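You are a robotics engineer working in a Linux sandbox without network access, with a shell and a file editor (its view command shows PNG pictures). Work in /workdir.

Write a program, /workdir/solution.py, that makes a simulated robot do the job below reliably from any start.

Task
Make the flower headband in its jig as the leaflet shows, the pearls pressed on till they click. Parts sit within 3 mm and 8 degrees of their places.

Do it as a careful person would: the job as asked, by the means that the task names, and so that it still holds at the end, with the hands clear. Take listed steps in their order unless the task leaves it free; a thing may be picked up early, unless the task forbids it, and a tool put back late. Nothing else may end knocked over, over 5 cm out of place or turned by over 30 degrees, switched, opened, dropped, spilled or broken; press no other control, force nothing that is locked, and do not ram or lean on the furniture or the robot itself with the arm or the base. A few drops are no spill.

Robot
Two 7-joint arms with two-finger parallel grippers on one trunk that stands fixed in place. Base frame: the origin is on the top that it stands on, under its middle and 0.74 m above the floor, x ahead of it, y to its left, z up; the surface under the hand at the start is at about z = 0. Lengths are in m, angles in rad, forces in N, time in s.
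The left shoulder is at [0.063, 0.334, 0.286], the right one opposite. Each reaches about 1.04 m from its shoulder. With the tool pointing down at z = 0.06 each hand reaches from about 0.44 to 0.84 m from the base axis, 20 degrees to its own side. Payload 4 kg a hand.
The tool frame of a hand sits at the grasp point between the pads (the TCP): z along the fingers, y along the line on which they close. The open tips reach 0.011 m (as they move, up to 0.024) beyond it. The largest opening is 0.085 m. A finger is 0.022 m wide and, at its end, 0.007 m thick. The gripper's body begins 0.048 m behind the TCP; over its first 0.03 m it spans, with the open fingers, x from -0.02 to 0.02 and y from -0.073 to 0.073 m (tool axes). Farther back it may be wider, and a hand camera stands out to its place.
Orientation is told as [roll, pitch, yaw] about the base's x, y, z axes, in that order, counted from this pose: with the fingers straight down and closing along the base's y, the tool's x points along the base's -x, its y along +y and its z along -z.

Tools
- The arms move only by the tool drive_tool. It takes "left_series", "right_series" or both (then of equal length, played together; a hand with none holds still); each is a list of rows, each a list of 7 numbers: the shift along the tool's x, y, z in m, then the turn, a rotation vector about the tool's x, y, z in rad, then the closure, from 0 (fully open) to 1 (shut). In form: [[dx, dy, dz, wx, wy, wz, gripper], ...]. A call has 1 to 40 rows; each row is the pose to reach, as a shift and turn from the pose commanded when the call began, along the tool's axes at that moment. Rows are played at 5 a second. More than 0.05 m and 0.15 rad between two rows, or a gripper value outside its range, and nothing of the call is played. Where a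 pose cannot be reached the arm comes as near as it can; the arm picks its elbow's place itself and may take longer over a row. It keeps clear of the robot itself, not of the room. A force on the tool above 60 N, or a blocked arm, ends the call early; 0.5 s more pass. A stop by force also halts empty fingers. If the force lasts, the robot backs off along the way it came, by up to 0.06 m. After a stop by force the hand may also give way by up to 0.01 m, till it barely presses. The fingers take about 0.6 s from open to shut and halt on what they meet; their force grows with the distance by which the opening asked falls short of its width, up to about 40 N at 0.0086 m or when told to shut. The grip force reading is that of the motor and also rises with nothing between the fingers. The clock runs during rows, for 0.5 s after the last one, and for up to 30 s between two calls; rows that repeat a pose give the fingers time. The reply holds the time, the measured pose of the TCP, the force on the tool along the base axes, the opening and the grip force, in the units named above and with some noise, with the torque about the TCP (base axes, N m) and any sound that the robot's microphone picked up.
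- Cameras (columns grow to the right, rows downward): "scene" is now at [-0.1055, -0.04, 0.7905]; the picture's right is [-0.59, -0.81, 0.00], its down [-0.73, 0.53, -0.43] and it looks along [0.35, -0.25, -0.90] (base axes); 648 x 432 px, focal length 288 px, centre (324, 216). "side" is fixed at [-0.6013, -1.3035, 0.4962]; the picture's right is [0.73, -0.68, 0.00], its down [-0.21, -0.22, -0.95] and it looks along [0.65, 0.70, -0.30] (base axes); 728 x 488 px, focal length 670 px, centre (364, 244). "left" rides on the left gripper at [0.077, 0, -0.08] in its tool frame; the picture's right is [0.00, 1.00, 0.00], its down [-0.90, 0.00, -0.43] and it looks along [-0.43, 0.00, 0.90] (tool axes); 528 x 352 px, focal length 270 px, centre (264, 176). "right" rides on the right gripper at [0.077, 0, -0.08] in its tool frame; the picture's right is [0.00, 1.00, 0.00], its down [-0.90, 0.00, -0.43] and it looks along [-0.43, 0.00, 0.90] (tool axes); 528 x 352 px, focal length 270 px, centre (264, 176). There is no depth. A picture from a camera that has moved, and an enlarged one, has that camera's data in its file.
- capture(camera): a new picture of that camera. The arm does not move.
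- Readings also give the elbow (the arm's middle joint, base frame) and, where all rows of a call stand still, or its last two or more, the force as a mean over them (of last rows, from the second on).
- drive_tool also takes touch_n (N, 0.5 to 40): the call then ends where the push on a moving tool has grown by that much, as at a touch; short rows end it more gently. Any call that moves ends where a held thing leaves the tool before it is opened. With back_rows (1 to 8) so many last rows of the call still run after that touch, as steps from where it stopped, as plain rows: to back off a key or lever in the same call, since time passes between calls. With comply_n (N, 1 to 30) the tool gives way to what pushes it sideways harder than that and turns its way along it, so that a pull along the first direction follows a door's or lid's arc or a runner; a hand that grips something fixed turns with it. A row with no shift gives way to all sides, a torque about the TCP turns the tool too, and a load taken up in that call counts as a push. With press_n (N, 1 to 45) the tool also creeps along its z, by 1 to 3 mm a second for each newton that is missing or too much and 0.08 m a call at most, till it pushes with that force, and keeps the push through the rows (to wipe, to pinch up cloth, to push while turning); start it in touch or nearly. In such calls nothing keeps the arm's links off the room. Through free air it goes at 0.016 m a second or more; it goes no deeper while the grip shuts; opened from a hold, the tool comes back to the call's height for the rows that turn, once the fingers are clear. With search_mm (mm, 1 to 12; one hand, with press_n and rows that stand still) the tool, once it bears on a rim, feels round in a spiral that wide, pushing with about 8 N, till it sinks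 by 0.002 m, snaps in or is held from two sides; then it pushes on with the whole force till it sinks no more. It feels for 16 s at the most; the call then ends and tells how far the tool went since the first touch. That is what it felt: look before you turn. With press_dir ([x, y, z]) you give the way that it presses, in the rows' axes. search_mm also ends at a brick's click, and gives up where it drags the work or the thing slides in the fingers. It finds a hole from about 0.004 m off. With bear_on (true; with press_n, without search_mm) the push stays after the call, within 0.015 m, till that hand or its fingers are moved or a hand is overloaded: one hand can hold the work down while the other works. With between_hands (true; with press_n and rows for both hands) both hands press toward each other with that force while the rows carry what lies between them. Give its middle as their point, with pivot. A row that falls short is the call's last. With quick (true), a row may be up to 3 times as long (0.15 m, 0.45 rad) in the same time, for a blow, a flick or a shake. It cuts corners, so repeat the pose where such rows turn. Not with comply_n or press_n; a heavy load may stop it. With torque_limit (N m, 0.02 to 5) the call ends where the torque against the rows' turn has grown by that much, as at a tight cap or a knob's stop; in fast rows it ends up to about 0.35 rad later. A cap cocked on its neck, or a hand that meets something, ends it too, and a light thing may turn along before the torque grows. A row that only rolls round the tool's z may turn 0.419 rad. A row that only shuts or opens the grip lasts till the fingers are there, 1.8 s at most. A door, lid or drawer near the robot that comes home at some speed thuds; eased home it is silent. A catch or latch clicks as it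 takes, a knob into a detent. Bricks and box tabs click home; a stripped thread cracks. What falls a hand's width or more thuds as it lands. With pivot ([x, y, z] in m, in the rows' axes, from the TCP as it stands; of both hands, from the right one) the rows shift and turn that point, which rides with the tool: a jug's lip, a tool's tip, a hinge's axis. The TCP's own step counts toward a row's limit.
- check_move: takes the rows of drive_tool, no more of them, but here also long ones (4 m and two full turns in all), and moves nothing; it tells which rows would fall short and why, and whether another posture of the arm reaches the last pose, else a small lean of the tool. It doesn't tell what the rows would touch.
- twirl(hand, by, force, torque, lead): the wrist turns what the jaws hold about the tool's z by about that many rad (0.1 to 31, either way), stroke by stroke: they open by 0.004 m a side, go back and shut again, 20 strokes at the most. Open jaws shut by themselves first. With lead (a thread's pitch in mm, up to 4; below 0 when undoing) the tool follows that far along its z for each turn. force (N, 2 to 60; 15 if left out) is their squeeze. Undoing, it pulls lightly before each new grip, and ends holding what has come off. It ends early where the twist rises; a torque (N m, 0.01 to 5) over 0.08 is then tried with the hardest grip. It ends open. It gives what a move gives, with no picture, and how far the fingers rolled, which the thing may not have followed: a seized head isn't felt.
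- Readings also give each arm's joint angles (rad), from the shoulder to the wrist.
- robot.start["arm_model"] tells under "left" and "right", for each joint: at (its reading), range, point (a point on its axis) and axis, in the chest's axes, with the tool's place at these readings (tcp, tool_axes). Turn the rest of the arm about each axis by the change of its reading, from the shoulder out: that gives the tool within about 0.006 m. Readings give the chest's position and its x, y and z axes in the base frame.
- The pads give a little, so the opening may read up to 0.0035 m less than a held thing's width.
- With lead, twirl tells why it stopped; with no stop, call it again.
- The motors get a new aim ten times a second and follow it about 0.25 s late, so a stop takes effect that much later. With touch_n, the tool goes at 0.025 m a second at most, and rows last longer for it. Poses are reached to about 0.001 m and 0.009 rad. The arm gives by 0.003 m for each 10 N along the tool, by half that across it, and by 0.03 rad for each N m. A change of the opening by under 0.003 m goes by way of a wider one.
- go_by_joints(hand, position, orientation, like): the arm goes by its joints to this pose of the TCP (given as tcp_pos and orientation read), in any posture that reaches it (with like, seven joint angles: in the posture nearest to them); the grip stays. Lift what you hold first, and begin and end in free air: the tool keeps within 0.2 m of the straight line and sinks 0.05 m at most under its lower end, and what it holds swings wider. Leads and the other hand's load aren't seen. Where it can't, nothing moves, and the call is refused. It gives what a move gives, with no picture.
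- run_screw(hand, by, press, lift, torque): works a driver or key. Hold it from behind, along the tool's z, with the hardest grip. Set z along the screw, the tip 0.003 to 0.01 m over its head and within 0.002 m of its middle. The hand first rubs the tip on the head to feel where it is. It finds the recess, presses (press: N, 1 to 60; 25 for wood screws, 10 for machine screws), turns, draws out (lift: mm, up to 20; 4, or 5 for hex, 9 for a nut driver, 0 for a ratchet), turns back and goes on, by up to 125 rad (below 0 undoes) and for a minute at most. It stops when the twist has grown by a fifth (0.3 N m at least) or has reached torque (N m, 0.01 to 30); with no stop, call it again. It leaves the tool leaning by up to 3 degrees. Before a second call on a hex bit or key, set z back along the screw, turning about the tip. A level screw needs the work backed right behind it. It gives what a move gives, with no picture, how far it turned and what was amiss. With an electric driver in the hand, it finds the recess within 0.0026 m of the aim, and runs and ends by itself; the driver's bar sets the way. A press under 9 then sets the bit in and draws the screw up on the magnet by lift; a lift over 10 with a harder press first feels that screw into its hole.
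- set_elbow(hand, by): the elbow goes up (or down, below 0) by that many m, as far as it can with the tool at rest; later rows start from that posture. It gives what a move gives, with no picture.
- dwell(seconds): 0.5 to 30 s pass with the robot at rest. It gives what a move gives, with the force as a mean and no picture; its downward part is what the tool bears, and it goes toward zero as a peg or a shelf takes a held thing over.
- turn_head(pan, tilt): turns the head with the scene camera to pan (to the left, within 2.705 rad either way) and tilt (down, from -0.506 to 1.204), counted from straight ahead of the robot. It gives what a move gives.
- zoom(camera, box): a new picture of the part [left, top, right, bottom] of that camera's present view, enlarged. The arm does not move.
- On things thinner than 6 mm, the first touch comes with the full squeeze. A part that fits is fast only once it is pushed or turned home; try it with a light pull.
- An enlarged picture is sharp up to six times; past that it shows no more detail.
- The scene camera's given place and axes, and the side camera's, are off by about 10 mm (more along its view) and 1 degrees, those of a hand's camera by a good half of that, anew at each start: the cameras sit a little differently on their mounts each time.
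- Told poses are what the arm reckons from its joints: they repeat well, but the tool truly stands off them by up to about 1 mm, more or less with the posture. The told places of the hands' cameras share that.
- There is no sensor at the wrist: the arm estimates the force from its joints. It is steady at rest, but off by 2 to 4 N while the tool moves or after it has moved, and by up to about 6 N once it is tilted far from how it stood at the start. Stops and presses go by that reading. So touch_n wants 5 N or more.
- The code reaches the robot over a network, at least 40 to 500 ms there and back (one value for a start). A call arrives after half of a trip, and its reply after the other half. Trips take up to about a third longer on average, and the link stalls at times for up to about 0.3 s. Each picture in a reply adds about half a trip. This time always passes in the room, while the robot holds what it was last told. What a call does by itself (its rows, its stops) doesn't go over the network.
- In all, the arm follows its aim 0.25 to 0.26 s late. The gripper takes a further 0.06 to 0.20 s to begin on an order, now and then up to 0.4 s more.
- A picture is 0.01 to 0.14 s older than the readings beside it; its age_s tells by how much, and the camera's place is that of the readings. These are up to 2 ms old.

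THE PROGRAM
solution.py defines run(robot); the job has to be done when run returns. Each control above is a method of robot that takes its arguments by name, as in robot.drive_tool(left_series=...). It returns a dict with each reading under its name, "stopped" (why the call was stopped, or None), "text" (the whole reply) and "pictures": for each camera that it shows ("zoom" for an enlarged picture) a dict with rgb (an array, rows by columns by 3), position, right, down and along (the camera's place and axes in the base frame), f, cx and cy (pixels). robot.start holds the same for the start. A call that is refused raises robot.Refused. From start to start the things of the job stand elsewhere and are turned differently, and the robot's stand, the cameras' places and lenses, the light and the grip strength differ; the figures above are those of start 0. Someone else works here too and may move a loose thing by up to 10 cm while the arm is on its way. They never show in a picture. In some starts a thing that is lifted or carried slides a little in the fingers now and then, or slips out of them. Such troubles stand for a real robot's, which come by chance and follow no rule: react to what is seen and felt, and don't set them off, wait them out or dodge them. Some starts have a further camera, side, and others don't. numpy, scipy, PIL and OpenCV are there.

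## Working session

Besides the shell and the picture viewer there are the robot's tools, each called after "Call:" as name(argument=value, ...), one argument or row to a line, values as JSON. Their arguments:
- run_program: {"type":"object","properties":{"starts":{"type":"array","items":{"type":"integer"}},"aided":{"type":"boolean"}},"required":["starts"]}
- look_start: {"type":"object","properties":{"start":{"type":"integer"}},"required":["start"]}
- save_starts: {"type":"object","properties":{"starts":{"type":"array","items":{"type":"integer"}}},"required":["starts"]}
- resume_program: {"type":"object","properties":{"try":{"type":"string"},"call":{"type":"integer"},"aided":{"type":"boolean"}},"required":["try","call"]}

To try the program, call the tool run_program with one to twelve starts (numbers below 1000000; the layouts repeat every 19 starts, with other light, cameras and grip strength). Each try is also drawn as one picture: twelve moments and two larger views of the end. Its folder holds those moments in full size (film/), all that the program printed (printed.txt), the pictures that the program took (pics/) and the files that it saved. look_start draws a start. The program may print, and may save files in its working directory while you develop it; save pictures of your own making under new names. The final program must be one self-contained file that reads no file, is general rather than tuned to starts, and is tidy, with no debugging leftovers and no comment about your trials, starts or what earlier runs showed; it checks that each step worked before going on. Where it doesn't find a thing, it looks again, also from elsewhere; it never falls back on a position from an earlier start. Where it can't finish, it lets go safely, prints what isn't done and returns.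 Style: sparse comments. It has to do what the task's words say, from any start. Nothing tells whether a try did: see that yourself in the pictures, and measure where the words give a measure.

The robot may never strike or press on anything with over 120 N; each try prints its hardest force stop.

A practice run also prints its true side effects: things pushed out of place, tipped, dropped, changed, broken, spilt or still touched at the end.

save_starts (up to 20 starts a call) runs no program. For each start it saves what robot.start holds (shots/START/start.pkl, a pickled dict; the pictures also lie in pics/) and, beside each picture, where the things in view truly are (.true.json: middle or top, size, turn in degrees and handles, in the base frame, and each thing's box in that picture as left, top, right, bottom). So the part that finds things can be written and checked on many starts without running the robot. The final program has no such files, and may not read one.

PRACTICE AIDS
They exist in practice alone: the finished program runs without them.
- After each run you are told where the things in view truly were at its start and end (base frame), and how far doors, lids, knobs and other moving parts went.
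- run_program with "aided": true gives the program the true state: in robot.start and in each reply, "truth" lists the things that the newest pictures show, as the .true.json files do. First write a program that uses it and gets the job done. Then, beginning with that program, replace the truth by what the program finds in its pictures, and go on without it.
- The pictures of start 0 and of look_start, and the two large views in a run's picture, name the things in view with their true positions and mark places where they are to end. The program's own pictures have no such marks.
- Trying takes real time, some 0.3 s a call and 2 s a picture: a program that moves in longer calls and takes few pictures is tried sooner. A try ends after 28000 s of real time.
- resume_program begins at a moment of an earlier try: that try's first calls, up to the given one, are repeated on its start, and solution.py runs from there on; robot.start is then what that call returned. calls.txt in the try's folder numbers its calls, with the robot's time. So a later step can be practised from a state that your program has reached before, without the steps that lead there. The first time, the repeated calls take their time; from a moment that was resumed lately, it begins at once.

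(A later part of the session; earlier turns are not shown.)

View /workdir/dev/a.png

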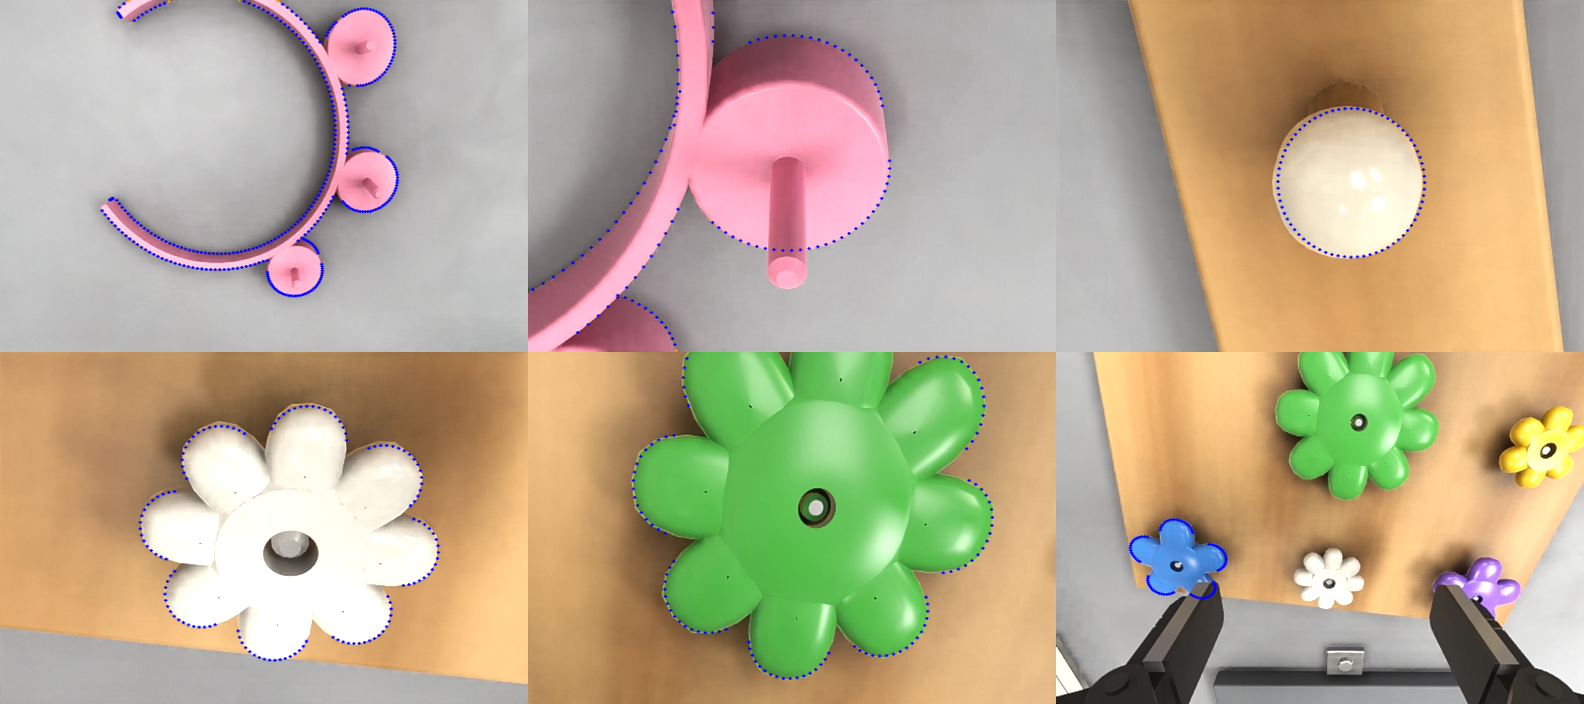

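```bash
cd /workdir; ls; ls src dev runs; cat src/a_head.py; cat dev/build.sh
```

```text
dev
pics
runs
shots
solution.py
src
start0
dev:
__pycache__
a.png
b.png
build.sh
cal003.npy
dbg.py
geo.py
lib0.py
mont.py
scenes0.png
scenes12.png
scenes18.png
scenes6.png
sol.py
t1.py
t2.py
t3.py
t4.py
t5.py
t6.py
t7.py

runs:
002_start1
003_start1
004_start1
005_start1

src:
a_head.py
b_view.py
c_fit.py
"""Makes the flower headband in its jig: band, three layers of petal rings, three pearls."""
from collections import namedtuple
import itertools

import cv2
import numpy as np
from scipy.ndimage import map_coordinates
from scipy.optimize import least_squares
from scipy.spatial.transform import Rotation

pi = np.pi
deg = np.radians
UP = np.array([0.0, 0.0, 1.0])

# The kit. The jig and the band share a frame: origin in the arc's centre, x to the middle post.
JIG_TOP = 0.012
PLATE = (-0.073, 0.094, -0.094, 0.094)
PEGS = [(0.0552, 0.0), (0.0552, deg(115)), (0.0552, deg(-115)), (0.062, deg(142.5)), (0.062, deg(-142.5))]
ARC_R, ARC_HALF_WIDTH, ARC_END = 0.062, 0.002, deg(138)
BAND_H, PAD_R, POST_R, POST_RING = 0.014, 0.0145, 0.0025, 0.077
POSTS = {'left': (deg(44), 0.032), 'middle': (0.0, 0.038), 'right': (deg(-44), 0.032)}
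RING_H, PEARL_R, PEARL_H, PEDESTAL = 0.006, 0.008, 0.014, 0.020
STRIP = (0.150, 0.045)
LEAFLET_W, LEAFLET_H, LEAFLET_LEAN = 0.42, 0.265, 0.125
WALL_BEHIND_JIG = 0.42

Ring = namedtuple('Ring', 'petals tip petal_half across')
RINGS = {
    'green': Ring(8, 0.0289, 0.0073, 0.0533), 'pink': Ring(6, 0.0244, 0.0080, 0.0437),
    'purple': Ring(5, 0.0212, 0.0068, 0.0380), 'blue': Ring(5, 0.0212, 0.0068, 0.0380),
    'white': Ring(8, 0.0161, 0.0040, 0.0295), 'yellow': Ring(6, 0.0146, 0.0046, 0.0266)}
HUES = {'green': (115, 35), 'pink': (335, 28), 'band': (335, 28), 'purple': (268, 24),
        'blue': (210, 17), 'yellow': (62, 20), 'wood': (31, 13)}

# The leaflet's steps 3 to 6. Each ring has a petal pointing to the jig's right.
STEPS = [('blue', 'right'), ('purple', 'left'), ('green', 'middle'),
         ('yellow', 'right'), ('yellow', 'left'), ('pink', 'middle'), ('white', 'middle'),
         ('pearl', 'right'), ('pearl', 'left'), ('pearl', 'middle')]
PETAL_YAW = -pi / 2


class Trouble(Exception):
    pass


def wrap(a, period=2 * pi):
    return (a + period / 2) % period - period / 2


def norm(v):
    return np.linalg.norm(v, axis=-1)


def heading(a):
    return np.stack([np.cos(a), np.sin(a), np.zeros_like(a)], -1)


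def turn(rotvec):
    return Rotation.from_rotvec(rotvec).as_matrix()


def frame(position=(0, 0, 0), rotation=None, yaw=0.0):
    T = np.eye(4)
    T[:3, :3] = turn(UP * yaw) if rotation is None else rotation
    T[:3, 3] = position
    return T


def inv(T):
    return frame(-T[:3, :3].T @ T[:3, 3], T[:3, :3].T)


def apply(T, points):
    return np.asarray(points) @ T[:3, :3].T + T[:3, 3]


def shifted(T, shift):
    return frame(T[:3, 3] + shift, T[:3, :3])


def nudged(T, step):
    return T @ frame(step[:3], turn(step[3:]))


def rotvec_of(T):
    return Rotation.from_matrix(T[:3, :3]).as_rotvec()


def yaw_of(T):
    return np.arctan2(T[1, 0] - T[0, 1], T[0, 0] + T[1, 1])


def tilt_of(T):
    return np.arccos(np.clip(T[2, 2], -1, 1))


def ramp(x, low, high):
    return np.clip((x - low) / (high - low), 0, 1)


def post_foot(post):
    return POST_RING * heading(POSTS[post][0])


def post_tip(post):
    return post_foot(post) + UP * POSTS[post][1]
cd /workdir; cat src/[a-y]_*.py > dev/sol.py
```

```bash
cd /workdir; cat src/b_view.py
```

```text
# ---------------------------------------------------------------- pictures

def grey_of(rgb):
    """The colour that this camera gives the grey table."""
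    px = rgb[::3, ::3].reshape(-1, 3).astype(float)
    px = px[(px.min(1) > 50) & (px.max(1) < 250)]
    if len(px) < 100:
        return np.full(3, 170.0)
    chroma = np.log(px[:, [0, 2]] / px[:, [1]])
    centre = np.zeros(2)
    for radius in (0.25, 0.12, 0.06, 0.04):
        distance = norm(chroma - centre)
        near = distance <= max(radius, np.percentile(distance, 2))
        centre = np.median(chroma[near], 0)
    return np.exp([centre[0], 0, centre[1]]) * np.median(px[near, 1])


class View:
    """A picture with the camera's corrected pose, and maps of how much each pixel looks like a part."""

    def __init__(self, picture, grey, fix=np.zeros(6)):
        self.rgb = (picture['rgb'] / grey).astype(np.float32)
        u, _, vt = np.linalg.svd(np.array([picture['right'], picture['down'], picture['along']], float).T)
        self.told = frame(picture['position'], u @ vt)
        self.pose = nudged(self.told, fix)
        self.f = picture['f']
        self.centre = np.array([picture['cx'], picture['cy']]) - 0.5
        self.size = np.array(self.rgb.shape[1::-1])
        self.hand = None
        self.maps = {}

    @property
    def eye(self):
        return self.pose[:3, 3]

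    def project(self, points, pose=None):
        local = apply(inv(self.pose if pose is None else pose), points)
        return self.f * local[..., :2] / np.maximum(local[..., 2:], 1e-6) + self.centre

    def rays(self, pixels):
        xy = (np.asarray(pixels, float) - self.centre) / self.f
        return np.concatenate([xy, np.ones_like(xy[..., :1])], -1) @ self.pose[:3, :3].T

    def at_height(self, point, z):
        return self.eye + (point - self.eye) * (z - self.eye[2]) / (point[2] - self.eye[2])

    def inside(self, pixels, margin=1):
        return np.all((pixels >= margin) & (pixels <= self.size - 1 - margin), -1)

    def shows(self, points):
        seen = self.inside(self.project(points))
        return seen if self.hand is None else seen & ~behind_fingers(points, self.eye, *self.hand)

    def sample(self, name, pixels):
        return map_coordinates(self.map(name), [pixels[..., 1], pixels[..., 0]], order=1, mode='nearest')

    def map(self, name):
        if name not in self.maps:
            smooth = cv2.GaussianBlur(self.rgb, (0, 0), 0.7)
            low, high = smooth.min(2), smooth.max(2)
            if name in HUES:
                hue, saturation, _ = cv2.split(cv2.cvtColor(smooth, cv2.COLOR_RGB2HSV))
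                middle, half = HUES[name]
                least = {'blue': 0.3, 'pink': 0.08, 'band': 0.08}.get(name, 0.15)
                value = (ramp(abs(wrap(hue - middle, 360)), half + 7, half - 7)
                         * ramp(saturation, least, least + 0.2) * ramp(high, 0.2, 0.4))
            else:
                value = np.maximum(2 * low - high, 0)
            self.maps[name] = value.astype(np.float32)
        return self.maps[name]


def tip_reach(width):
    """How far the fingertips stand beyond the TCP at this opening."""
    return np.sqrt(0.0575 ** 2 - (width / 2 - 0.0056) ** 2) - 0.033


def behind_fingers(points, eye, tool, width):
    to_tool = inv(tool)
    start, end = apply(to_tool, eye), apply(to_tool, points)
    rise = np.maximum(end[..., 2] - start[2], 1e-6)
    hidden = np.zeros(end.shape[:-1], bool)
    tip = tip_reach(width) + 0.001
    for z in np.linspace(tip, tip - 0.07, 15):
        p = start + (end - start) * np.minimum((z - start[2]) / rise, 1)[..., None]
        linkage = z < tip - 0.039
        inner, outer, half = (width / 2 - 0.008, 0.075, 0.021) if linkage else (width / 2 - 0.001, width / 2 + 0.016, 0.0125)
        hidden |= (p[..., 2] < tip) & (abs(p[..., 0]) < half) & (abs(p[..., 1]) > inner) & (abs(p[..., 1]) < outer)
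    return hidden


class Plan:
    """A view laid flat on a level plane."""

    def __init__(self, view, z, centre, half, step, leaflet=None):
        self.view, self.step = view, step
        offsets = np.arange(-half, half, step)
        x, y = np.meshgrid(centre[0] + offsets, centre[1] + offsets)
        self.points = np.stack([x, y, np.full_like(x, z)], -1)
        self.pixels = view.project(self.points).astype(np.float32)
        self.known = view.inside(self.pixels)
        if leaflet is not None:
            self.known &= ~behind_leaflet(self.points, view.eye, leaflet)
        self.grain = norm(view.eye - [centre[0], centre[1], z]) / view.f

    def map(self, name):
        image = self.view.map(name)
        if self.step > 1.5 * self.grain:
            image = cv2.GaussianBlur(image, (0, 0), 0.4 * self.step / self.grain)
        return cv2.remap(image, self.pixels[..., 0], self.pixels[..., 1], cv2.INTER_LINEAR) * self.known

    def mean(self, image, inner, outer):
        n = int(outer / self.step) + 1
        r = np.hypot(*np.mgrid[-n:n + 1, -n:n + 1]) * self.step
        kernel = ((r >= inner) & (r <= outer)).astype(np.float32)
        return cv2.filter2D(image.astype(np.float32), -1, kernel / kernel.sum(), borderType=cv2.BORDER_CONSTANT)

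    def sample(self, image, points):
        cells = (points[..., :2] - self.points[0, 0, :2]) / self.step
        return map_coordinates(image.astype(np.float32), [cells[..., 1], cells[..., 0]], order=1)

    def peaks(self, score, least, apart, most=12):
        n = 2 * int(apart / self.step) + 1
        rows, cols = np.nonzero((score >= cv2.dilate(score, np.ones((n, n)))) & (score > least))
        found = []
        for i in np.argsort(-score[rows, cols]):
            p = self.points[rows[i], cols[i]]
            if all(norm(p - q) > apart for _, q in found):
                found.append((float(score[rows[i], cols[i]]), p))
            if len(found) == most:
                break
        return found


def behind_leaflet(points, eye, leaflet):
    start, end = apply(inv(leaflet), eye), apply(inv(leaflet), points)
    normal = np.array([LEAFLET_H, 0, -LEAFLET_LEAN])
    a, b = start @ normal, end @ normal
    hit = start + (end - start) * (a / np.minimum(a - b, -1e-9))[..., None]
    return (b > -0.002) & (abs(hit[..., 1]) < LEAFLET_W / 2 + 0.012) & (hit[..., 2] < LEAFLET_H + 0.01)


# ---------------------------------------------------------------- finding things roughly

def turned(points, yaws):
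    c, s = np.cos(yaws)[..., None], np.sin(yaws)[..., None]
    x, y, z = np.asarray(points, float).T
    return np.stack([c * x - s * y, s * x + c * y, z + 0 * c], -1)


def plate_edges(count=12):
    x0, x1, y0, y1 = PLATE
    t = np.linspace(0.06, 0.94, count)
    xs, ys, one = x0 + (x1 - x0) * t, y0 + (y1 - y0) * t, np.ones(count)
    sides = [(x0 * one, ys, pi), (x1 * one, ys, 0), (xs, y0 * one, -pi / 2), (xs, y1 * one, pi / 2)]
    return (np.vstack([np.c_[x, y, 0 * one] for x, y, _ in sides]),
            np.vstack([heading(a * one) for _, _, a in sides]))


def spot_jig(view, centre, half):
    plan = Plan(view, JIG_TOP, centre, half, 0.0015)
    light = plan.map('white')
    ground = cv2.morphologyEx(light, cv2.MORPH_OPEN, np.ones((7, 7)))
    line = ramp((light - ground) / (ground + 0.2), 0.1, 0.35) * (ground > 0.3)
    line = cv2.dilate(line, np.ones((3, 3)))
    score = plan.mean(line, ARC_R - 0.0015, ARC_R + 0.0015) - 0.6 * (
        plan.mean(line, 0.025, 0.05) + plan.mean(line, 0.070, 0.076))
    yaws = deg(np.arange(0, 360, 2.0))
    angles = deg(np.arange(-178, 180, 4.0))
    pattern = np.where(abs(angles) < ARC_END, 1.0, -2.0) / np.sum(abs(angles) < ARC_END)
    edge, out = plate_edges()
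    found = []
    for value, p in plan.peaks(score, 0.22, 0.03, 4):
        arc = plan.sample(line, p + turned(ARC_R * heading(angles), yaws)) @ pattern
        within, beyond = (plan.sample(ground, p + turned(edge + d * out, yaws)) for d in (-0.006, 0.010))
        fit = arc + 0.7 * np.mean(ramp((beyond - within) / (within + 0.1), 0.05, 0.2) * (within > 0.3), 1)
        if fit.max() > 0.6:
            found.append((fit.max(), frame(p, yaw=yaws[fit.argmax()])))
    return sorted(found, key=lambda item: -item[0])


def spot_leaflet(view, jig):
    """The frame at the middle of the leaflet's lower edge, x pointing behind it."""
    across = np.linspace(-0.48, 0.48, 17) * LEAFLET_W
    up = np.linspace(0.1, 0.7, 7)[:, None] * [LEAFLET_LEAN, 0, LEAFLET_H]
    slope, side = np.array([LEAFLET_LEAN, 0, LEAFLET_H]) * 0.03, np.array([0, LEAFLET_W / 2, 0])
    foot = np.c_[0 * across, across, 0 * across]
    paper = np.vstack([foot + slope, up + 0.97 * side, up - 0.97 * side])
    around = np.vstack([foot - [0.008, 0, 0], up + 1.05 * side, up - 1.05 * side])
    light = cv2.dilate(view.map('white'), np.ones((3, 3)))

    def level(points, image):
        pixels = view.project(points)
        cols, rows = np.clip(pixels.round(), 0, view.size - 1).astype(int).transpose(3, 0, 1, 2)
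        return np.where(view.inside(pixels), image[rows, cols], np.nan)

    best = np.array([0.2, 0.0, 0.0])
    for spans, steps in (((0.12, 0.2, 0.5), (0.008, 0.016, 0.04)), ((0.008, 0.016, 0.04), (0.002, 0.003, 0.008))):
        xs, ys, yaws = (np.arange(b - s, b + s + 1e-9, d) for b, s, d in zip(best, spans, steps))
        places = apply(jig, [(x, y, -JIG_TOP) for x in xs for y in ys])[:, None, None]
        rise = (level(places + turned(paper, yaws + yaw_of(jig)), light)
                - level(places + turned(around, yaws + yaw_of(jig)), view.map('white')))
        score = np.mean(np.clip(np.nan_to_num(rise), -0.1, 0.25), -1) / 0.25
        i, k = np.unravel_index(score.argmax(), score.shape)
        best = np.array([xs[i // len(ys)], ys[i % len(ys)], yaws[k]])
    return score.max(), jig @ frame([best[0], best[1], -JIG_TOP], yaw=best[2])


def spot_band(view, centre, half, z, leaflet):
    plan = Plan(view, z + BAND_H / 2, centre, half, 0.002, leaflet)
    pink = plan.map('band')
    wide = cv2.dilate(pink, np.ones((3, 3)))
    yaws = deg(np.arange(0, 360, 2.0))
    circle = heading(deg(np.arange(0, 360, 45.0)))
    pads = np.vstack([post_foot(post) + 0.009 * circle for post in POSTS])
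    arc = ARC_R * heading(np.linspace(-ARC_END, ARC_END, 40))
    clear = np.vstack([0.042 * circle, ARC_R * heading(deg(np.arange(152, 210, 8.0))),
                       0.082 * heading(deg(np.r_[-22, 22, 75:290:30]))])
    found = []
    for _, p in plan.peaks(plan.mean(wide, 0.059, 0.065) - plan.mean(wide, 0, 0.045), 0.25, 0.02, 4):
        fit = sum(weight * plan.sample(image, p + turned(points, yaws)).mean(1)
                  for weight, image, points in ((0.5, pink, pads), (0.5, wide, arc), (-1, pink, clear)))
        if fit.max() > 0.45:
            found.append((fit.max(), frame([p[0], p[1], z], yaw=yaws[fit.argmax()])))
    return sorted(found, key=lambda item: -item[0])


def spot_rings(view, kind, centre, half, z, leaflet):
    ring = RINGS[kind]
    plan = Plan(view, z, centre, half, max(0.001, half / 300), leaflet)
    like = plan.map(kind)
    inner = plan.mean(like, 0.0045, 0.68 * ring.tip)
    score = inner - plan.mean(like, 1.15 * ring.tip, 1.5 * ring.tip)
    if kind == 'white':
        score = np.minimum(score / 0.5, 1) * (plan.mean(plan.known, 0, 1.2 * ring.tip) > 0.95)
    angles = np.linspace(0, 2 * pi, 120, endpoint=False)
    found = []
    for value, p in plan.peaks(score, 0.3, ring.tip):
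        circles = ring.tip * np.array([0.76, 0.84, 0.92])[:, None, None] * heading(angles)
        around = plan.sample(like, p + circles).mean(0)
        petals = np.mean((around - around.mean()) * np.exp(1j * ring.petals * angles))
        clarity = abs(petals) / (around.std() + 0.02)
        if clarity > 0.3:
            found.append((value * clarity, frame(p, yaw=np.angle(petals) / ring.petals)))
    return sorted(found, key=lambda item: -item[0])


def spot_pearls(view, centre, half, z, leaflet):
    plan = Plan(view, z, centre, half, max(0.001, half / 300), leaflet)
    light = plan.map('white')
    score = plan.mean(light, 0, 0.006) - plan.mean(light, 0.011, 0.015)
    circle = heading(np.linspace(0, 2 * pi, 24, endpoint=False))
    found = []
    for _, p in plan.peaks(score * (plan.mean(plan.known, 0, 0.012) > 0.95), 0.15, 0.012, 30):
        body = np.percentile(plan.sample(light, p + np.vstack([r * circle for r in (0, 0.0025, 0.005)])), 15)
        rise = body - np.percentile(plan.sample(light, p + 0.0125 * circle), 75)
        if rise > 0.1 and body > 0.7:
            found.append((rise, frame(p)))
    return sorted(found, key=lambda item: -item[0])


def spot_strip(view, centre, half, leaflet):
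    """The pearls on their narrow wooden strip."""
    plan = Plan(view, JIG_TOP, centre, half, 0.002, leaflet)
    wood = cv2.morphologyEx((plan.map('wood') > 0.5).astype(np.uint8), cv2.MORPH_CLOSE, np.ones((5, 5)))
    found = []
    for outline in cv2.findContours(wood, cv2.RETR_EXTERNAL, cv2.CHAIN_APPROX_SIMPLE)[0]:
        (col, row), sides, _ = cv2.minAreaRect(outline)
        if np.all(abs(np.sort(sides)[::-1] * plan.step - STRIP) < (0.02, 0.016)):
            middle = plan.points[int(row), int(col)]
            pearls = [item for item in spot_pearls(view, middle, 0.1, PEDESTAL + 0.006, leaflet)
                      if cv2.pointPolygonTest(cv2.convexHull(outline), tuple(
                          (item[1][:2, 3] - plan.points[0, 0, :2]) / plan.step), True) > -4]
            found = max(found, pearls, key=len)
    return found
```

```bash
cd /workdir; cat src/c_fit.py; cat dev/lib0.py; cat dev/mont.py dev/dbg.py
```

```text
# ---------------------------------------------------------------- measuring things exactly

Shape = namedtuple('Shape', 'feature outline')
Fit = namedtuple('Fit', 'pose share count fix')


def prism(points, normals, low, high):
    def outline(eye):
        away = np.sum((points - eye) * normals, 1) > 0
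        return points + UP * np.where(away, high, low)[:, None], normals, np.cross(UP, normals)
    return outline


def band_shape():
    arc = heading(np.linspace(-ARC_END + 0.03, ARC_END - 0.03, 130))
    rim = heading(np.linspace(-2.2, 2.2, 50))
    points = [(ARC_R + ARC_HALF_WIDTH) * arc, (ARC_R - ARC_HALF_WIDTH) * arc]
    normals = [arc, -arc]
    free = np.all([norm(points[0] - post_foot(post)) > PAD_R + 0.002 for post in POSTS], 0)
    points[0], normals[0] = points[0][free], arc[free]
    for post, (angle, _) in POSTS.items():
        normals.append(turned(rim, np.array(angle)))
        points.append(post_foot(post) + PAD_R * normals[-1])
    for side in (1, -1):
        points.append((ARC_R + np.linspace(-0.001, 0.001, 6))[:, None] * heading(side * ARC_END))
        normals.append(np.tile(heading(side * (ARC_END + pi / 2)), (6, 1)))
    return Shape('band', prism(np.vstack(points), np.vstack(normals), 0.0005, BAND_H - 0.0005))


def ring_shape(kind):
    ring = RINGS[kind]
    cap = heading(np.linspace(-1.35, 1.35, 17))
    yaws = np.arange(ring.petals) * 2 * pi / ring.petals
    points = turned(cap * ring.petal_half + [ring.tip - ring.petal_half, 0, 0], yaws).reshape(-1, 3)
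    normals = turned(cap, yaws).reshape(-1, 3)

    def outline(eye):
        # The rounded edge is half an ellipse in section; the outline runs where the sight line grazes it.
        sight = points - eye
        slope = np.sum(sight * normals, 1) / abs(sight[:, 2])
        wide, high = 0.6 * ring.petal_half, 0.36 * RING_H
        angle = np.arctan2(high * slope, wide)
        grazed = points + normals * (wide * (np.cos(angle) - 1))[:, None] + UP * (high * np.sin(angle))[:, None]
        return grazed, normals, np.cross(UP, normals)
    return Shape(kind, outline)


def pearl_outline(eye):
    sight = eye / norm(eye)
    u = np.cross(sight, np.eye(3)[np.argmin(abs(sight))])
    u /= norm(u)
    normals = heading(np.linspace(0, 2 * pi, 72, endpoint=False))[:, :2] @ [u, np.cross(sight, u)]
    return PEARL_R * normals / np.sqrt(1 - (PEARL_R / norm(eye)) ** 2), normals, np.cross(sight, normals)


def jig_outline(eye):
    arc = heading(np.linspace(-ARC_END + 0.06, ARC_END - 0.06, 110))
    edge, out = plate_edges(24)
    away = np.sum((edge - eye) * out, 1) > 0
    normals = np.vstack([arc, -arc, -out[away]])
    points = np.vstack([(ARC_R + ARC_HALF_WIDTH) * arc, (ARC_R - ARC_HALF_WIDTH) * arc, edge[away]])
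    return points, normals, np.cross(UP, normals)


SHAPES = {'jig': Shape('white', jig_outline), 'band': band_shape(), 'pearl': Shape('white', pearl_outline),
          **{kind: ring_shape(kind) for kind in RINGS}}


def find_edges(view, shape, pose, reach, covered):
    """Seeks the shape's outline within reach of where the pose puts it."""
    local, normals, tangents = shape.outline(apply(inv(pose), view.eye))
    points = apply(pose, local)
    shown = view.shows(points) & ~hidden_by(points, view.eye, covered)
    local, points, normals, tangents = local[shown], points[shown], normals[shown], tangents[shown]
    pixels = view.project(points)
    along = view.project(apply(pose, local + 1e-4 * tangents)) - pixels
    across = np.c_[along[:, 1], -along[:, 0]] / norm(along)[:, None]
    gain = np.sum(across * (view.project(apply(pose, local + 1e-4 * normals)) - pixels), 1)
    across *= np.sign(gain)[:, None]
    metres = norm(points - view.eye) / view.f
    steps = np.linspace(-1, 1, 61)
    span = np.maximum(reach / metres, 3.0)[:, None]
    probes = pixels[:, None] + (span * steps)[..., None] * across[:, None]
    gap = np.maximum(span / 20, 1.5)[..., None] * across[:, None]
    drop = view.sample(shape.feature, probes - gap) - view.sample(shape.feature, probes + gap)
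    best = np.argmax(drop * (1 - 0.4 * steps ** 2), 1)
    peak = drop[np.arange(len(best)), best]
    weight = np.maximum(drop - 0.6 * peak[:, None], 0) * (abs(steps - steps[best][:, None]) * span < np.maximum(span / 10, 2))
    offset = span[:, 0] * (weight @ steps) / (weight.sum(1) + 1e-9)
    found = pixels + offset[:, None] * across
    good = (peak > 0.08) & (best > 0) & (best < len(steps) - 1) & view.inside(found, 2)
    return local[good], found[good], across[good] * metres[good, None], len(local)


def hidden_by(points, eye, discs):
    hidden = np.zeros(len(points), bool)
    for centre, radius in discs:
        cross = eye + (points - eye) * ((centre[2] - eye[2]) / (points[:, 2] - eye[2]))[:, None]
        hidden |= norm(cross - centre) < radius
    return hidden


def refine(kind, views, pose, spread, reach=0.003, fix=None, covered=(), prior=None):
    """Fits a part's pose to its outline in the views; with fix, the camera's mounting too.

    spread is the doubt about the prior pose, in its own axes: three shifts and three turns.
    """
    shape = SHAPES[kind]
    prior = pose if prior is None else prior
    gap = inv(prior) @ pose
    doubt = np.maximum(np.r_[spread, CAMERA_DOUBT if fix is not None else []], 1e-7)
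    x = np.r_[gap[:3, 3], rotvec_of(gap), fix if fix is not None else []] / doubt

    def misses(x, edges):
        step, out = x * doubt, []
        for view, (local, found, across, _) in zip(views, edges):
            camera = view.pose if fix is None else nudged(view.told, step[6:])
            out.append(np.sum((view.project(apply(nudged(prior, step[:6]), local), camera) - found) * across, 1))
        return np.concatenate(out)

    for window in np.maximum(reach * np.array([1, 0.6, 0.3, 0, 0]), 0.0007):
        edges = [find_edges(view, shape, nudged(prior, (x * doubt)[:6]), window, covered) for view in views]
        trust = np.concatenate([np.full(len(e[0]), min(1, 30 / max(len(e[0]), 1))) for e in edges]) / 1e-4 ** 2
        for scale in (window / 2, window / 3, window / 4, window / 4):
            miss = misses(x, edges)
            slopes = np.stack([misses(x + 1e-3 * e, edges) - miss for e in np.eye(len(x))], 1) / 1e-3
            weighted = slopes.T * trust / (1 + (miss / scale) ** 2) ** 2
            x = x - np.linalg.solve(weighted @ slopes + np.eye(len(x)), weighted @ miss + x)
        if fix is not None:
            for view in views:
                view.pose = nudged(view.told, (x * doubt)[6:])
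    count = int(np.sum(abs(misses(x, edges)) < 0.0004))
    return Fit(nudged(prior, (x * doubt)[:6]), count / max(sum(e[3] for e in edges), 1), count, (x * doubt)[6:])


CAMERA_DOUBT = np.array([0.005, 0.005, 0.008, 0.012, 0.012, 0.012])
import numpy as np, pickle, time
from scipy.spatial.transform import Rotation as Rot
DOWN = np.diag([-1., 1., -1.])
def R_of(rpy): return Rot.from_euler('xyz', rpy).as_matrix() @ DOWN
def rpy_of(R): return Rot.from_matrix(R @ DOWN).as_euler('xyz')
def Rdown(yaw, pitch=0.):
    return Rot.from_euler('z', yaw).as_matrix() @ Rot.from_euler('y', pitch).as_matrix() @ DOWN
class Bot:
    def __init__(s, robot):
        s.r = robot; s.last = dict(robot.start); s.grip = {'left':0., 'right':0.}; s.log=[]; s.cmd={h:s.pose(h) for h in ('left','right')}
    def upd(s, r):
        for k,v in r.items():
            s.last[k]=v
        return r
    def pose(s, h): return np.array(s.last[h+'_tcp_pos']), R_of(s.last[h+'_orientation'])
    def rows(s, h, p, R, step=.03, astep=.12, g=None):
        p0,R0 = s.cmd[h]
        d = R0.T @ (np.array(p)-p0); w = Rot.from_matrix(R0.T@R).as_rotvec()
        n = int(max(1, np.ceil(np.linalg.norm(d)/step), np.ceil(np.linalg.norm(w)/astep)))
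        if g is not None: s.grip[h]=g
        return [[*map(float,d*k/n), *map(float,w*k/n), s.grip[h]] for k in range(1,n+1)]
    def move(s, h, p, R=None, step=.03, g=None, hold=0, verbose=True, **kw):
        if R is None: R = s.cmd[h][1]
        rows = s.rows(h,p,R,step,g=g)
        rows += [rows[-1]]*hold
        t=time.time()
        r = s.upd(s.r.drive_tool(**{h+'_series':rows[:40]}, **kw))
        s.cmd[h]=s.pose(h) if r['stopped'] else (np.array(p,float),R)
        if verbose:
            q,Q = s.pose(h)
            print(f"move {h} t={r['time_s']} real={time.time()-t:.1f} n={len(rows)} err={np.round((q-p)*1000,1)} aerr={np.round(Rot.from_matrix(Q@R.T).as_rotvec(),3)} F={r[h+'_ft_force']} w={r[h+'_width']} gf={r[h+'_finger_force']} stop={r['stopped']} pics={list(r['pictures'])} q={r[h+'_joint angles']}")
        return r
    def cap(s, cam, tag=None):
        r = s.r.capture(camera=cam); p = r['pictures'][cam]; s.upd(r)
        s.log.append((tag,cam,p,dict((k,v) for k,v in s.last.items() if k!='pictures')))
        return p
    def zoom(s, cam, box, tag=None):
        r = s.r.zoom(camera=cam, box=[float(b) for b in box]); p = r['pictures']['zoom']
        s.log.append((tag,cam,p,dict((k,v) for k,v in s.last.items() if k!='pictures')))
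        return p
    def zoom_at(s, cam, X, half, tag=None):
        p,R = s.pose(cam)
        c = R.T@(np.array(X)-p) - np.array([.077,0,-.08])
        v = np.array([c[1], c@np.array([-.9025,0,-.4305]), c@np.array([-.4305,0,.9025])])
        f = s.r.start['pictures'][cam]['f'] if cam in s.r.start.get('pictures',{}) else 270
        u = np.array([264,176])+f*v[:2]/v[2]; hh = min(175,f*half/v[2]); hw = hh*1.5
        u = np.clip(u,[hw,hh],[528-hw,352-hh])
        return s.zoom(cam,[u[0]-hw,u[1]-hh,u[0]+hw,u[1]+hh],tag)
    def save(s): pickle.dump(s.log, open('log.pkl','wb'))
import sys,pickle,cv2,numpy as np
def mont(ims,out,cols=3,size=None):
    size=size or ims[0].shape[1::-1]
    ims=[cv2.resize(np.ascontiguousarray(i),size,interpolation=cv2.INTER_AREA) for i in ims]
    while len(ims)%cols: ims.append(ims[0]*0)
    cv2.imwrite(out,np.vstack([np.hstack(ims[i:i+cols]) for i in range(0,len(ims),cols)])[:,:,::-1])
if __name__=='__main__':
    L=pickle.load(open(sys.argv[1]+'/log.pkl','rb'))
    idx=eval(sys.argv[2]) if len(sys.argv)>2 else range(len(L))
    ims=[]
    for i in idx:
        im=L[i][2]['rgb'].copy(); cv2.putText(im,f'{i} {L[i][0]}',(3,18),0,.6,(255,0,0),2); ims.append(im)
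    mont(ims,'dev/a.png',int(sys.argv[3]) if len(sys.argv)>3 else 3, eval(sys.argv[4]) if len(sys.argv)>4 else None)
import cv2,numpy as np,pickle
import sol
from sol import *
from mont import mont
def overlay(v,kind,T,k=1.0,covered=()):
    im=np.clip(v.rgb*160,0,255).astype(np.uint8); im=cv2.resize(im,None,fx=k,fy=k,interpolation=cv2.INTER_CUBIC)
    sh=SHAPES[kind]; loc,_,_=sh.outline(apply(inv(T),v.eye)); P=apply(T,loc); ok=v.shows(P)&~hidden_by(P,v.eye,covered)
    for (x,y),o in zip((v.project(P)+.5)*k-.5,ok):
        if abs(x)<5000 and abs(y)<5000: cv2.circle(im,(int(x*16),int(y*16)),14,(0,0,255) if o else (255,160,0),-1,cv2.LINE_AA,4)
    return im
np.set_printoptions(precision=2,suppress=True,linewidth=200)
```

View /workdir/start0/pics/000_scene.png

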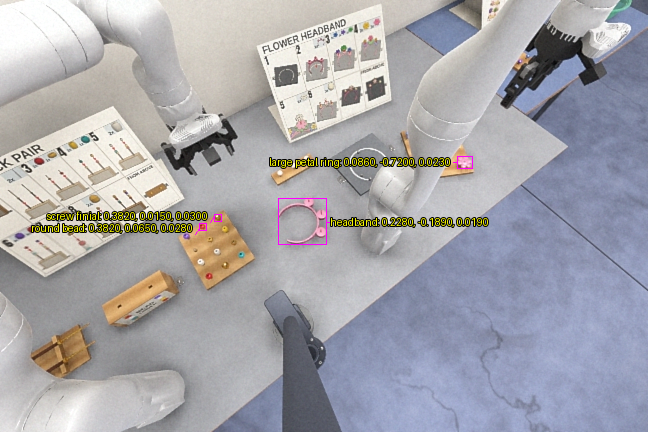

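```bash
cd /workdir; ls shots/1 shots/1/pics; cat shots/1/pics/000_scene.true.json | head -c 5000; cat dev/t7.py; cat solution.py
```

```text
shots/1:
pics
start.pkl

shots/1/pics:
000_left.json
000_left.png
000_left.true.json
000_right.json
000_right.png
000_right.true.json
000_scene.json
000_scene.png
000_scene.true.json
000_side.json
000_side.png
000_side.true.json
{"time_s": 0.0, "things": [{"name": "headband", "centre": [0.192, 0.153, 0.019], "size": [0.136, 0.139, 0.038], "yaw": 77.0, "tilt": 0, "foot_top_z": [0.0, 0.038], "box": [221, 229, 278, 283]}, {"name": "leaf ring", "centre": [0.284, -0.327, 0.023], "size": [0.056, 0.053, 0.006], "yaw": -97.0, "tilt": 0, "foot_top_z": [0.02, 0.026], "box": [416, 194, 438, 213]}, {"name": "large petal ring", "centre": [0.207, -0.386, 0.023], "size": [0.046, 0.044, 0.006], "yaw": -97.0, "tilt": 0, "foot_top_z": [0.02, 0.026], "box": [447, 219, 466, 235]}, {"name": "small petal ring", "centre": [0.293, -0.26, 0.023], "size": [0.031, 0.029, 0.006], "yaw": -97.0, "tilt": 0, "foot_top_z": [0.02, 0.026], "box": [396, 197, 408, 208]}, {"name": "medium petal ring", "centre": [0.225, -0.251, 0.023], "size": [0.04, 0.038, 0.006], "yaw": -97.0, "tilt": 0, "foot_top_z": [0.02, 0.026], "box": [397, 219, 412, 233]}, {"name": "small petal ring", "centre": [0.276, -0.395, 0.023], "size": [0.028, 0.026, 0.006], "yaw": -97.0, "tilt": 0, "foot_top_z": [0.02, 0.026], "box": [447, 199, 458, 208]}, {"name": "medium petal ring", "centre": [0.359, -0.268, 0.023], "size": [0.04, 0.038, 0.006], "yaw": -97.0, "tilt": 0, "foot_top_z": [0.02, 0.026], "box": [393, 175, 407, 188]}, {"name": "small petal ring", "centre": [0.216, -0.319, 0.023], "size": [0.028, 0.026, 0.006], "yaw": -97.0, "tilt": 0, "foot_top_z": [0.02, 0.026], "box": [425, 222, 436, 231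]}, {"name": "snap pearl", "centre": [0.381, 0.151, 0.027], "size": [0.016, 0.016, 0.014], "yaw": 100.0, "tilt": 0, "foot_top_z": [0.02, 0.034]}, {"name": "snap pearl", "centre": [0.39, 0.101, 0.027], "size": [0.016, 0.016, 0.014], "yaw": 100.0, "tilt": 0, "foot_top_z": [0.02, 0.034]}, {"name": "snap pearl", "centre": [0.399, 0.052, 0.027], "size": [0.016, 0.016, 0.014], "yaw": 100.0, "tilt": 0, "foot_top_z": [0.02, 0.034]}, {"name": "leaflet", "centre": [0.549, -0.103, 0.133], "size": [0.42, 0.193, 0.265], "yaw": -87.0, "tilt": 0, "foot_top_z": [0.0, 0.265], "box": [245, 40, 416, 173]}, {"name": "pearl board", "centre": [0.39, 0.101, 0.012], "size": [0.15, 0.045, 0.024], "yaw": -80.0, "tilt": 0, "foot_top_z": [0.0, 0.024], "box": [240, 174, 296, 202]}, {"name": "petal board", "centre": [0.281, -0.327, 0.013], "size": [0.19, 0.2, 0.025], "yaw": -97.0, "tilt": 0, "foot_top_z": [0.0, 0.025], "box": [388, 175, 467, 242]}]}from dbg import *
import time
L=pickle.load(open('runs/003_start1/log.pkl','rb'))[:8]
g=grey_of(L[0][2]['rgb'])
V=[View(l[2],g) for l in L]
J=spot_jig(V[4],[.3,-.05],.15); print(J[0][0],J[0][1][:3,3],np.degrees(yaw_of(J[0][1])))
t=time.time()
f=refine('jig',V,J[0][1],[.02,.02,0,0,0,.1],.012,fix=np.zeros(6)); f=refine('jig',V,f.pose,[.02,.02,0,0,0,.1],.002,fix=f.fix)
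print(f.pose[:3,3]*1000,np.degrees(yaw_of(f.pose)),f.share,f.count,f.fix*1000,time.time()-t)
for v in V:
    local,found,across,n=find_edges(v,SHAPES['jig'],f.pose,.0015,())
    m=np.sum((found-v.project(apply(f.pose,local)))*across,1)*1000
    r=norm(local)
    print([np.median(m[k]).round(2) if k.any() else None for k in (abs(r-.064)<1e-4,abs(r-.06)<1e-4,local[:,0]==PLATE[0],local[:,0]==PLATE[1],local[:,1]==PLATE[2],local[:,1]==PLATE[3])])
fix=f.fix
L=pickle.load(open('runs/005_start1/log.pkl','rb'))
V=[View(l[2],g,fix) for l in L]
ims=[]
B=frame([.214,.148,0],yaw=deg(167))
for i in range(7):
    f=refine('band',[V[i]],B,[.005,.005,0,0,0,.1]); print('band',i,f.pose[:3,3]*1000,np.degrees(yaw_of(f.pose)).round(2),apply(f.pose,post_foot('middle'))*1000,round(f.share,2),f.count)
    if i in(0,2): ims.append(overlay(V[i],'band',f.pose))
for i in (0,3):
    f=refine('band',[V[i]],B,[.005,.005,.005,.1,.1,.1]); print('band6',i,f.pose[:3,3]*1000,np.degrees(rotvec_of(inv(B)@f.pose)),round(f.share,2),f.count)
P=frame([.39,.101,.026])
for ii in ([7],[8],[7,8]):
    f=refine('pearl',[V[i] for i in ii],P,[.005,.005,.005,0,0,0]); print('pearl',ii,f.pose[:3,3]*1000,f.share,f.count)
ims.append(overlay(V[8],'pearl',f.pose))
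for i,X,k in zip(range(13,19),[[.284,-.327],[.207,-.386],[.293,-.26],[.225,-.251],[.276,-.395],[.359,-.268]],['green','pink','white','purple','yellow','blue']):
    s=spot_rings(V[i],k,X,.05,.023,None); print(k,[(round(a,2),T[:3,3]*1000,np.degrees(yaw_of(T)).round(1)) for a,T in s])
    f=refine(k,[V[i]],frame([*X,.023],yaw=deg(-97)),[.005,.005,.005,0,0,.1]); print('   ',f.pose[:3,3]*1000,np.degrees(yaw_of(f.pose)).round(2),f.share,f.count)
L=pickle.load(open('runs/004_start1/log.pkl','rb'))
for i,X,k in ((6,[.293,-.26],'white'),(7,[.284,-.327],'green'),(5,[.359,-.268],'blue')):
    v=View(L[i][2],g,fix); f=refine(k,[v],frame([*X,.023],yaw=deg(-97)),[.005,.005,.005,0,0,.1]); print(k,f.pose[:3,3]*1000,np.degrees(yaw_of(f.pose)).round(2),f.share,f.count)
    ims.append(overlay(v,k,f.pose))
mont(ims,'dev/a.png',3)
import sys; sys.path.insert(0,'/workdir/dev')
from lib0 import *
def look(b,h,X,yaw,d,ang,half,tag,pitch=0):
    R=Rdown(yaw,pitch)
    X=np.array(X); p=X-R@(np.array([.077,0,-.08])+d*np.array([-np.sin(ang),0,np.cos(ang)]))
    b.move(h,p,R,hold=2); b.zoom_at(h,X,half,tag)
def run(robot):
    b = Bot(robot)
    b.move('left',[.3,.6,.35])
    b.move('right',[.34,-.25,.30])
    b.move('right',[.3,0,.2],Rdown(np.pi/2))
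    H=[.185,.15,.012]
    look(b,'right',H,np.pi/2,.22,.15,.085,'band')
    P=[.135,.163,.02]
    look(b,'right',P,np.pi/2,.14,0.,.025,'pad')
    look(b,'right',P,np.pi/2,.17,.6,.025,'pad')
    b.move('right',[.2,.1,.15],Rdown(np.pi))
    look(b,'right',H,np.pi,.22,.15,.085,'band')
    look(b,'right',P,np.pi,.17,.65,.025,'pad')
    look(b,'right',[.16,.10,.02],np.pi,.17,.65,.025,'pad')
    b.move('right',[.2,.1,.15],Rdown(np.pi/2))
    look(b,'right',[.16,.10,.02],np.pi/2,.17,.65,.025,'pad')
    b.move('right',[.3,.1,.15])
    look(b,'right',[.39,.101,.027],np.pi/2,.13,0,.02,'pearl')
    look(b,'right',[.39,.101,.027],np.pi/2,.15,.6,.02,'pearl')
    b.move('right',[.3,-.05,.15])
    b.move('right',[.27,-.0745,.06],g=1,hold=3)
    b.cap('right','shut')
    b.move('right',[.27,-.0745,.042])
    r=b.move('right',[.27,-.0745,.025],step=.001,touch_n=6); print(r['text'][:600])
    print(b.upd(robot.dwell(seconds=.5))['text'][:400])
    b.move('right',[.27,-.0745,.06])
    b.move('right',[.27,.04,.06])
    b.move('right',[.27,.04,.03])
    r=b.move('right',[.27,.04,.015],step=.001,touch_n=6); print(b.pose('right')[0], r['right_ft_force'])
    b.move('right',[.27,.04,.12],g=0)
    for yaw in (np.pi/2,np.pi):
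        look(b,'right',[.27,-.0745,.012],yaw,.2,.2,.08,'jig')
    look(b,'right',[.325,-.0745,.017],np.pi,.15,.65,.012,'peg')
    b.move('right',[.3,-.2,.15],Rdown(np.pi/2))
    b.move('right',[.35,-.3,.15],Rdown(0))
    for X in [[.284,-.327],[.207,-.386],[.293,-.26],[.225,-.251],[.276,-.395],[.359,-.268]]:
        look(b,'right',[*X,.023],0,.19,0,.032,'ring')
    b.move('right',[.40,-.23,.17],Rdown(0,-.3))
    b.zoom_at('right',[.512,-.254,.085],.024,'above')
    b.zoom_at('right',[.512,-.254,.085],.035,'above')
    b.save()
```

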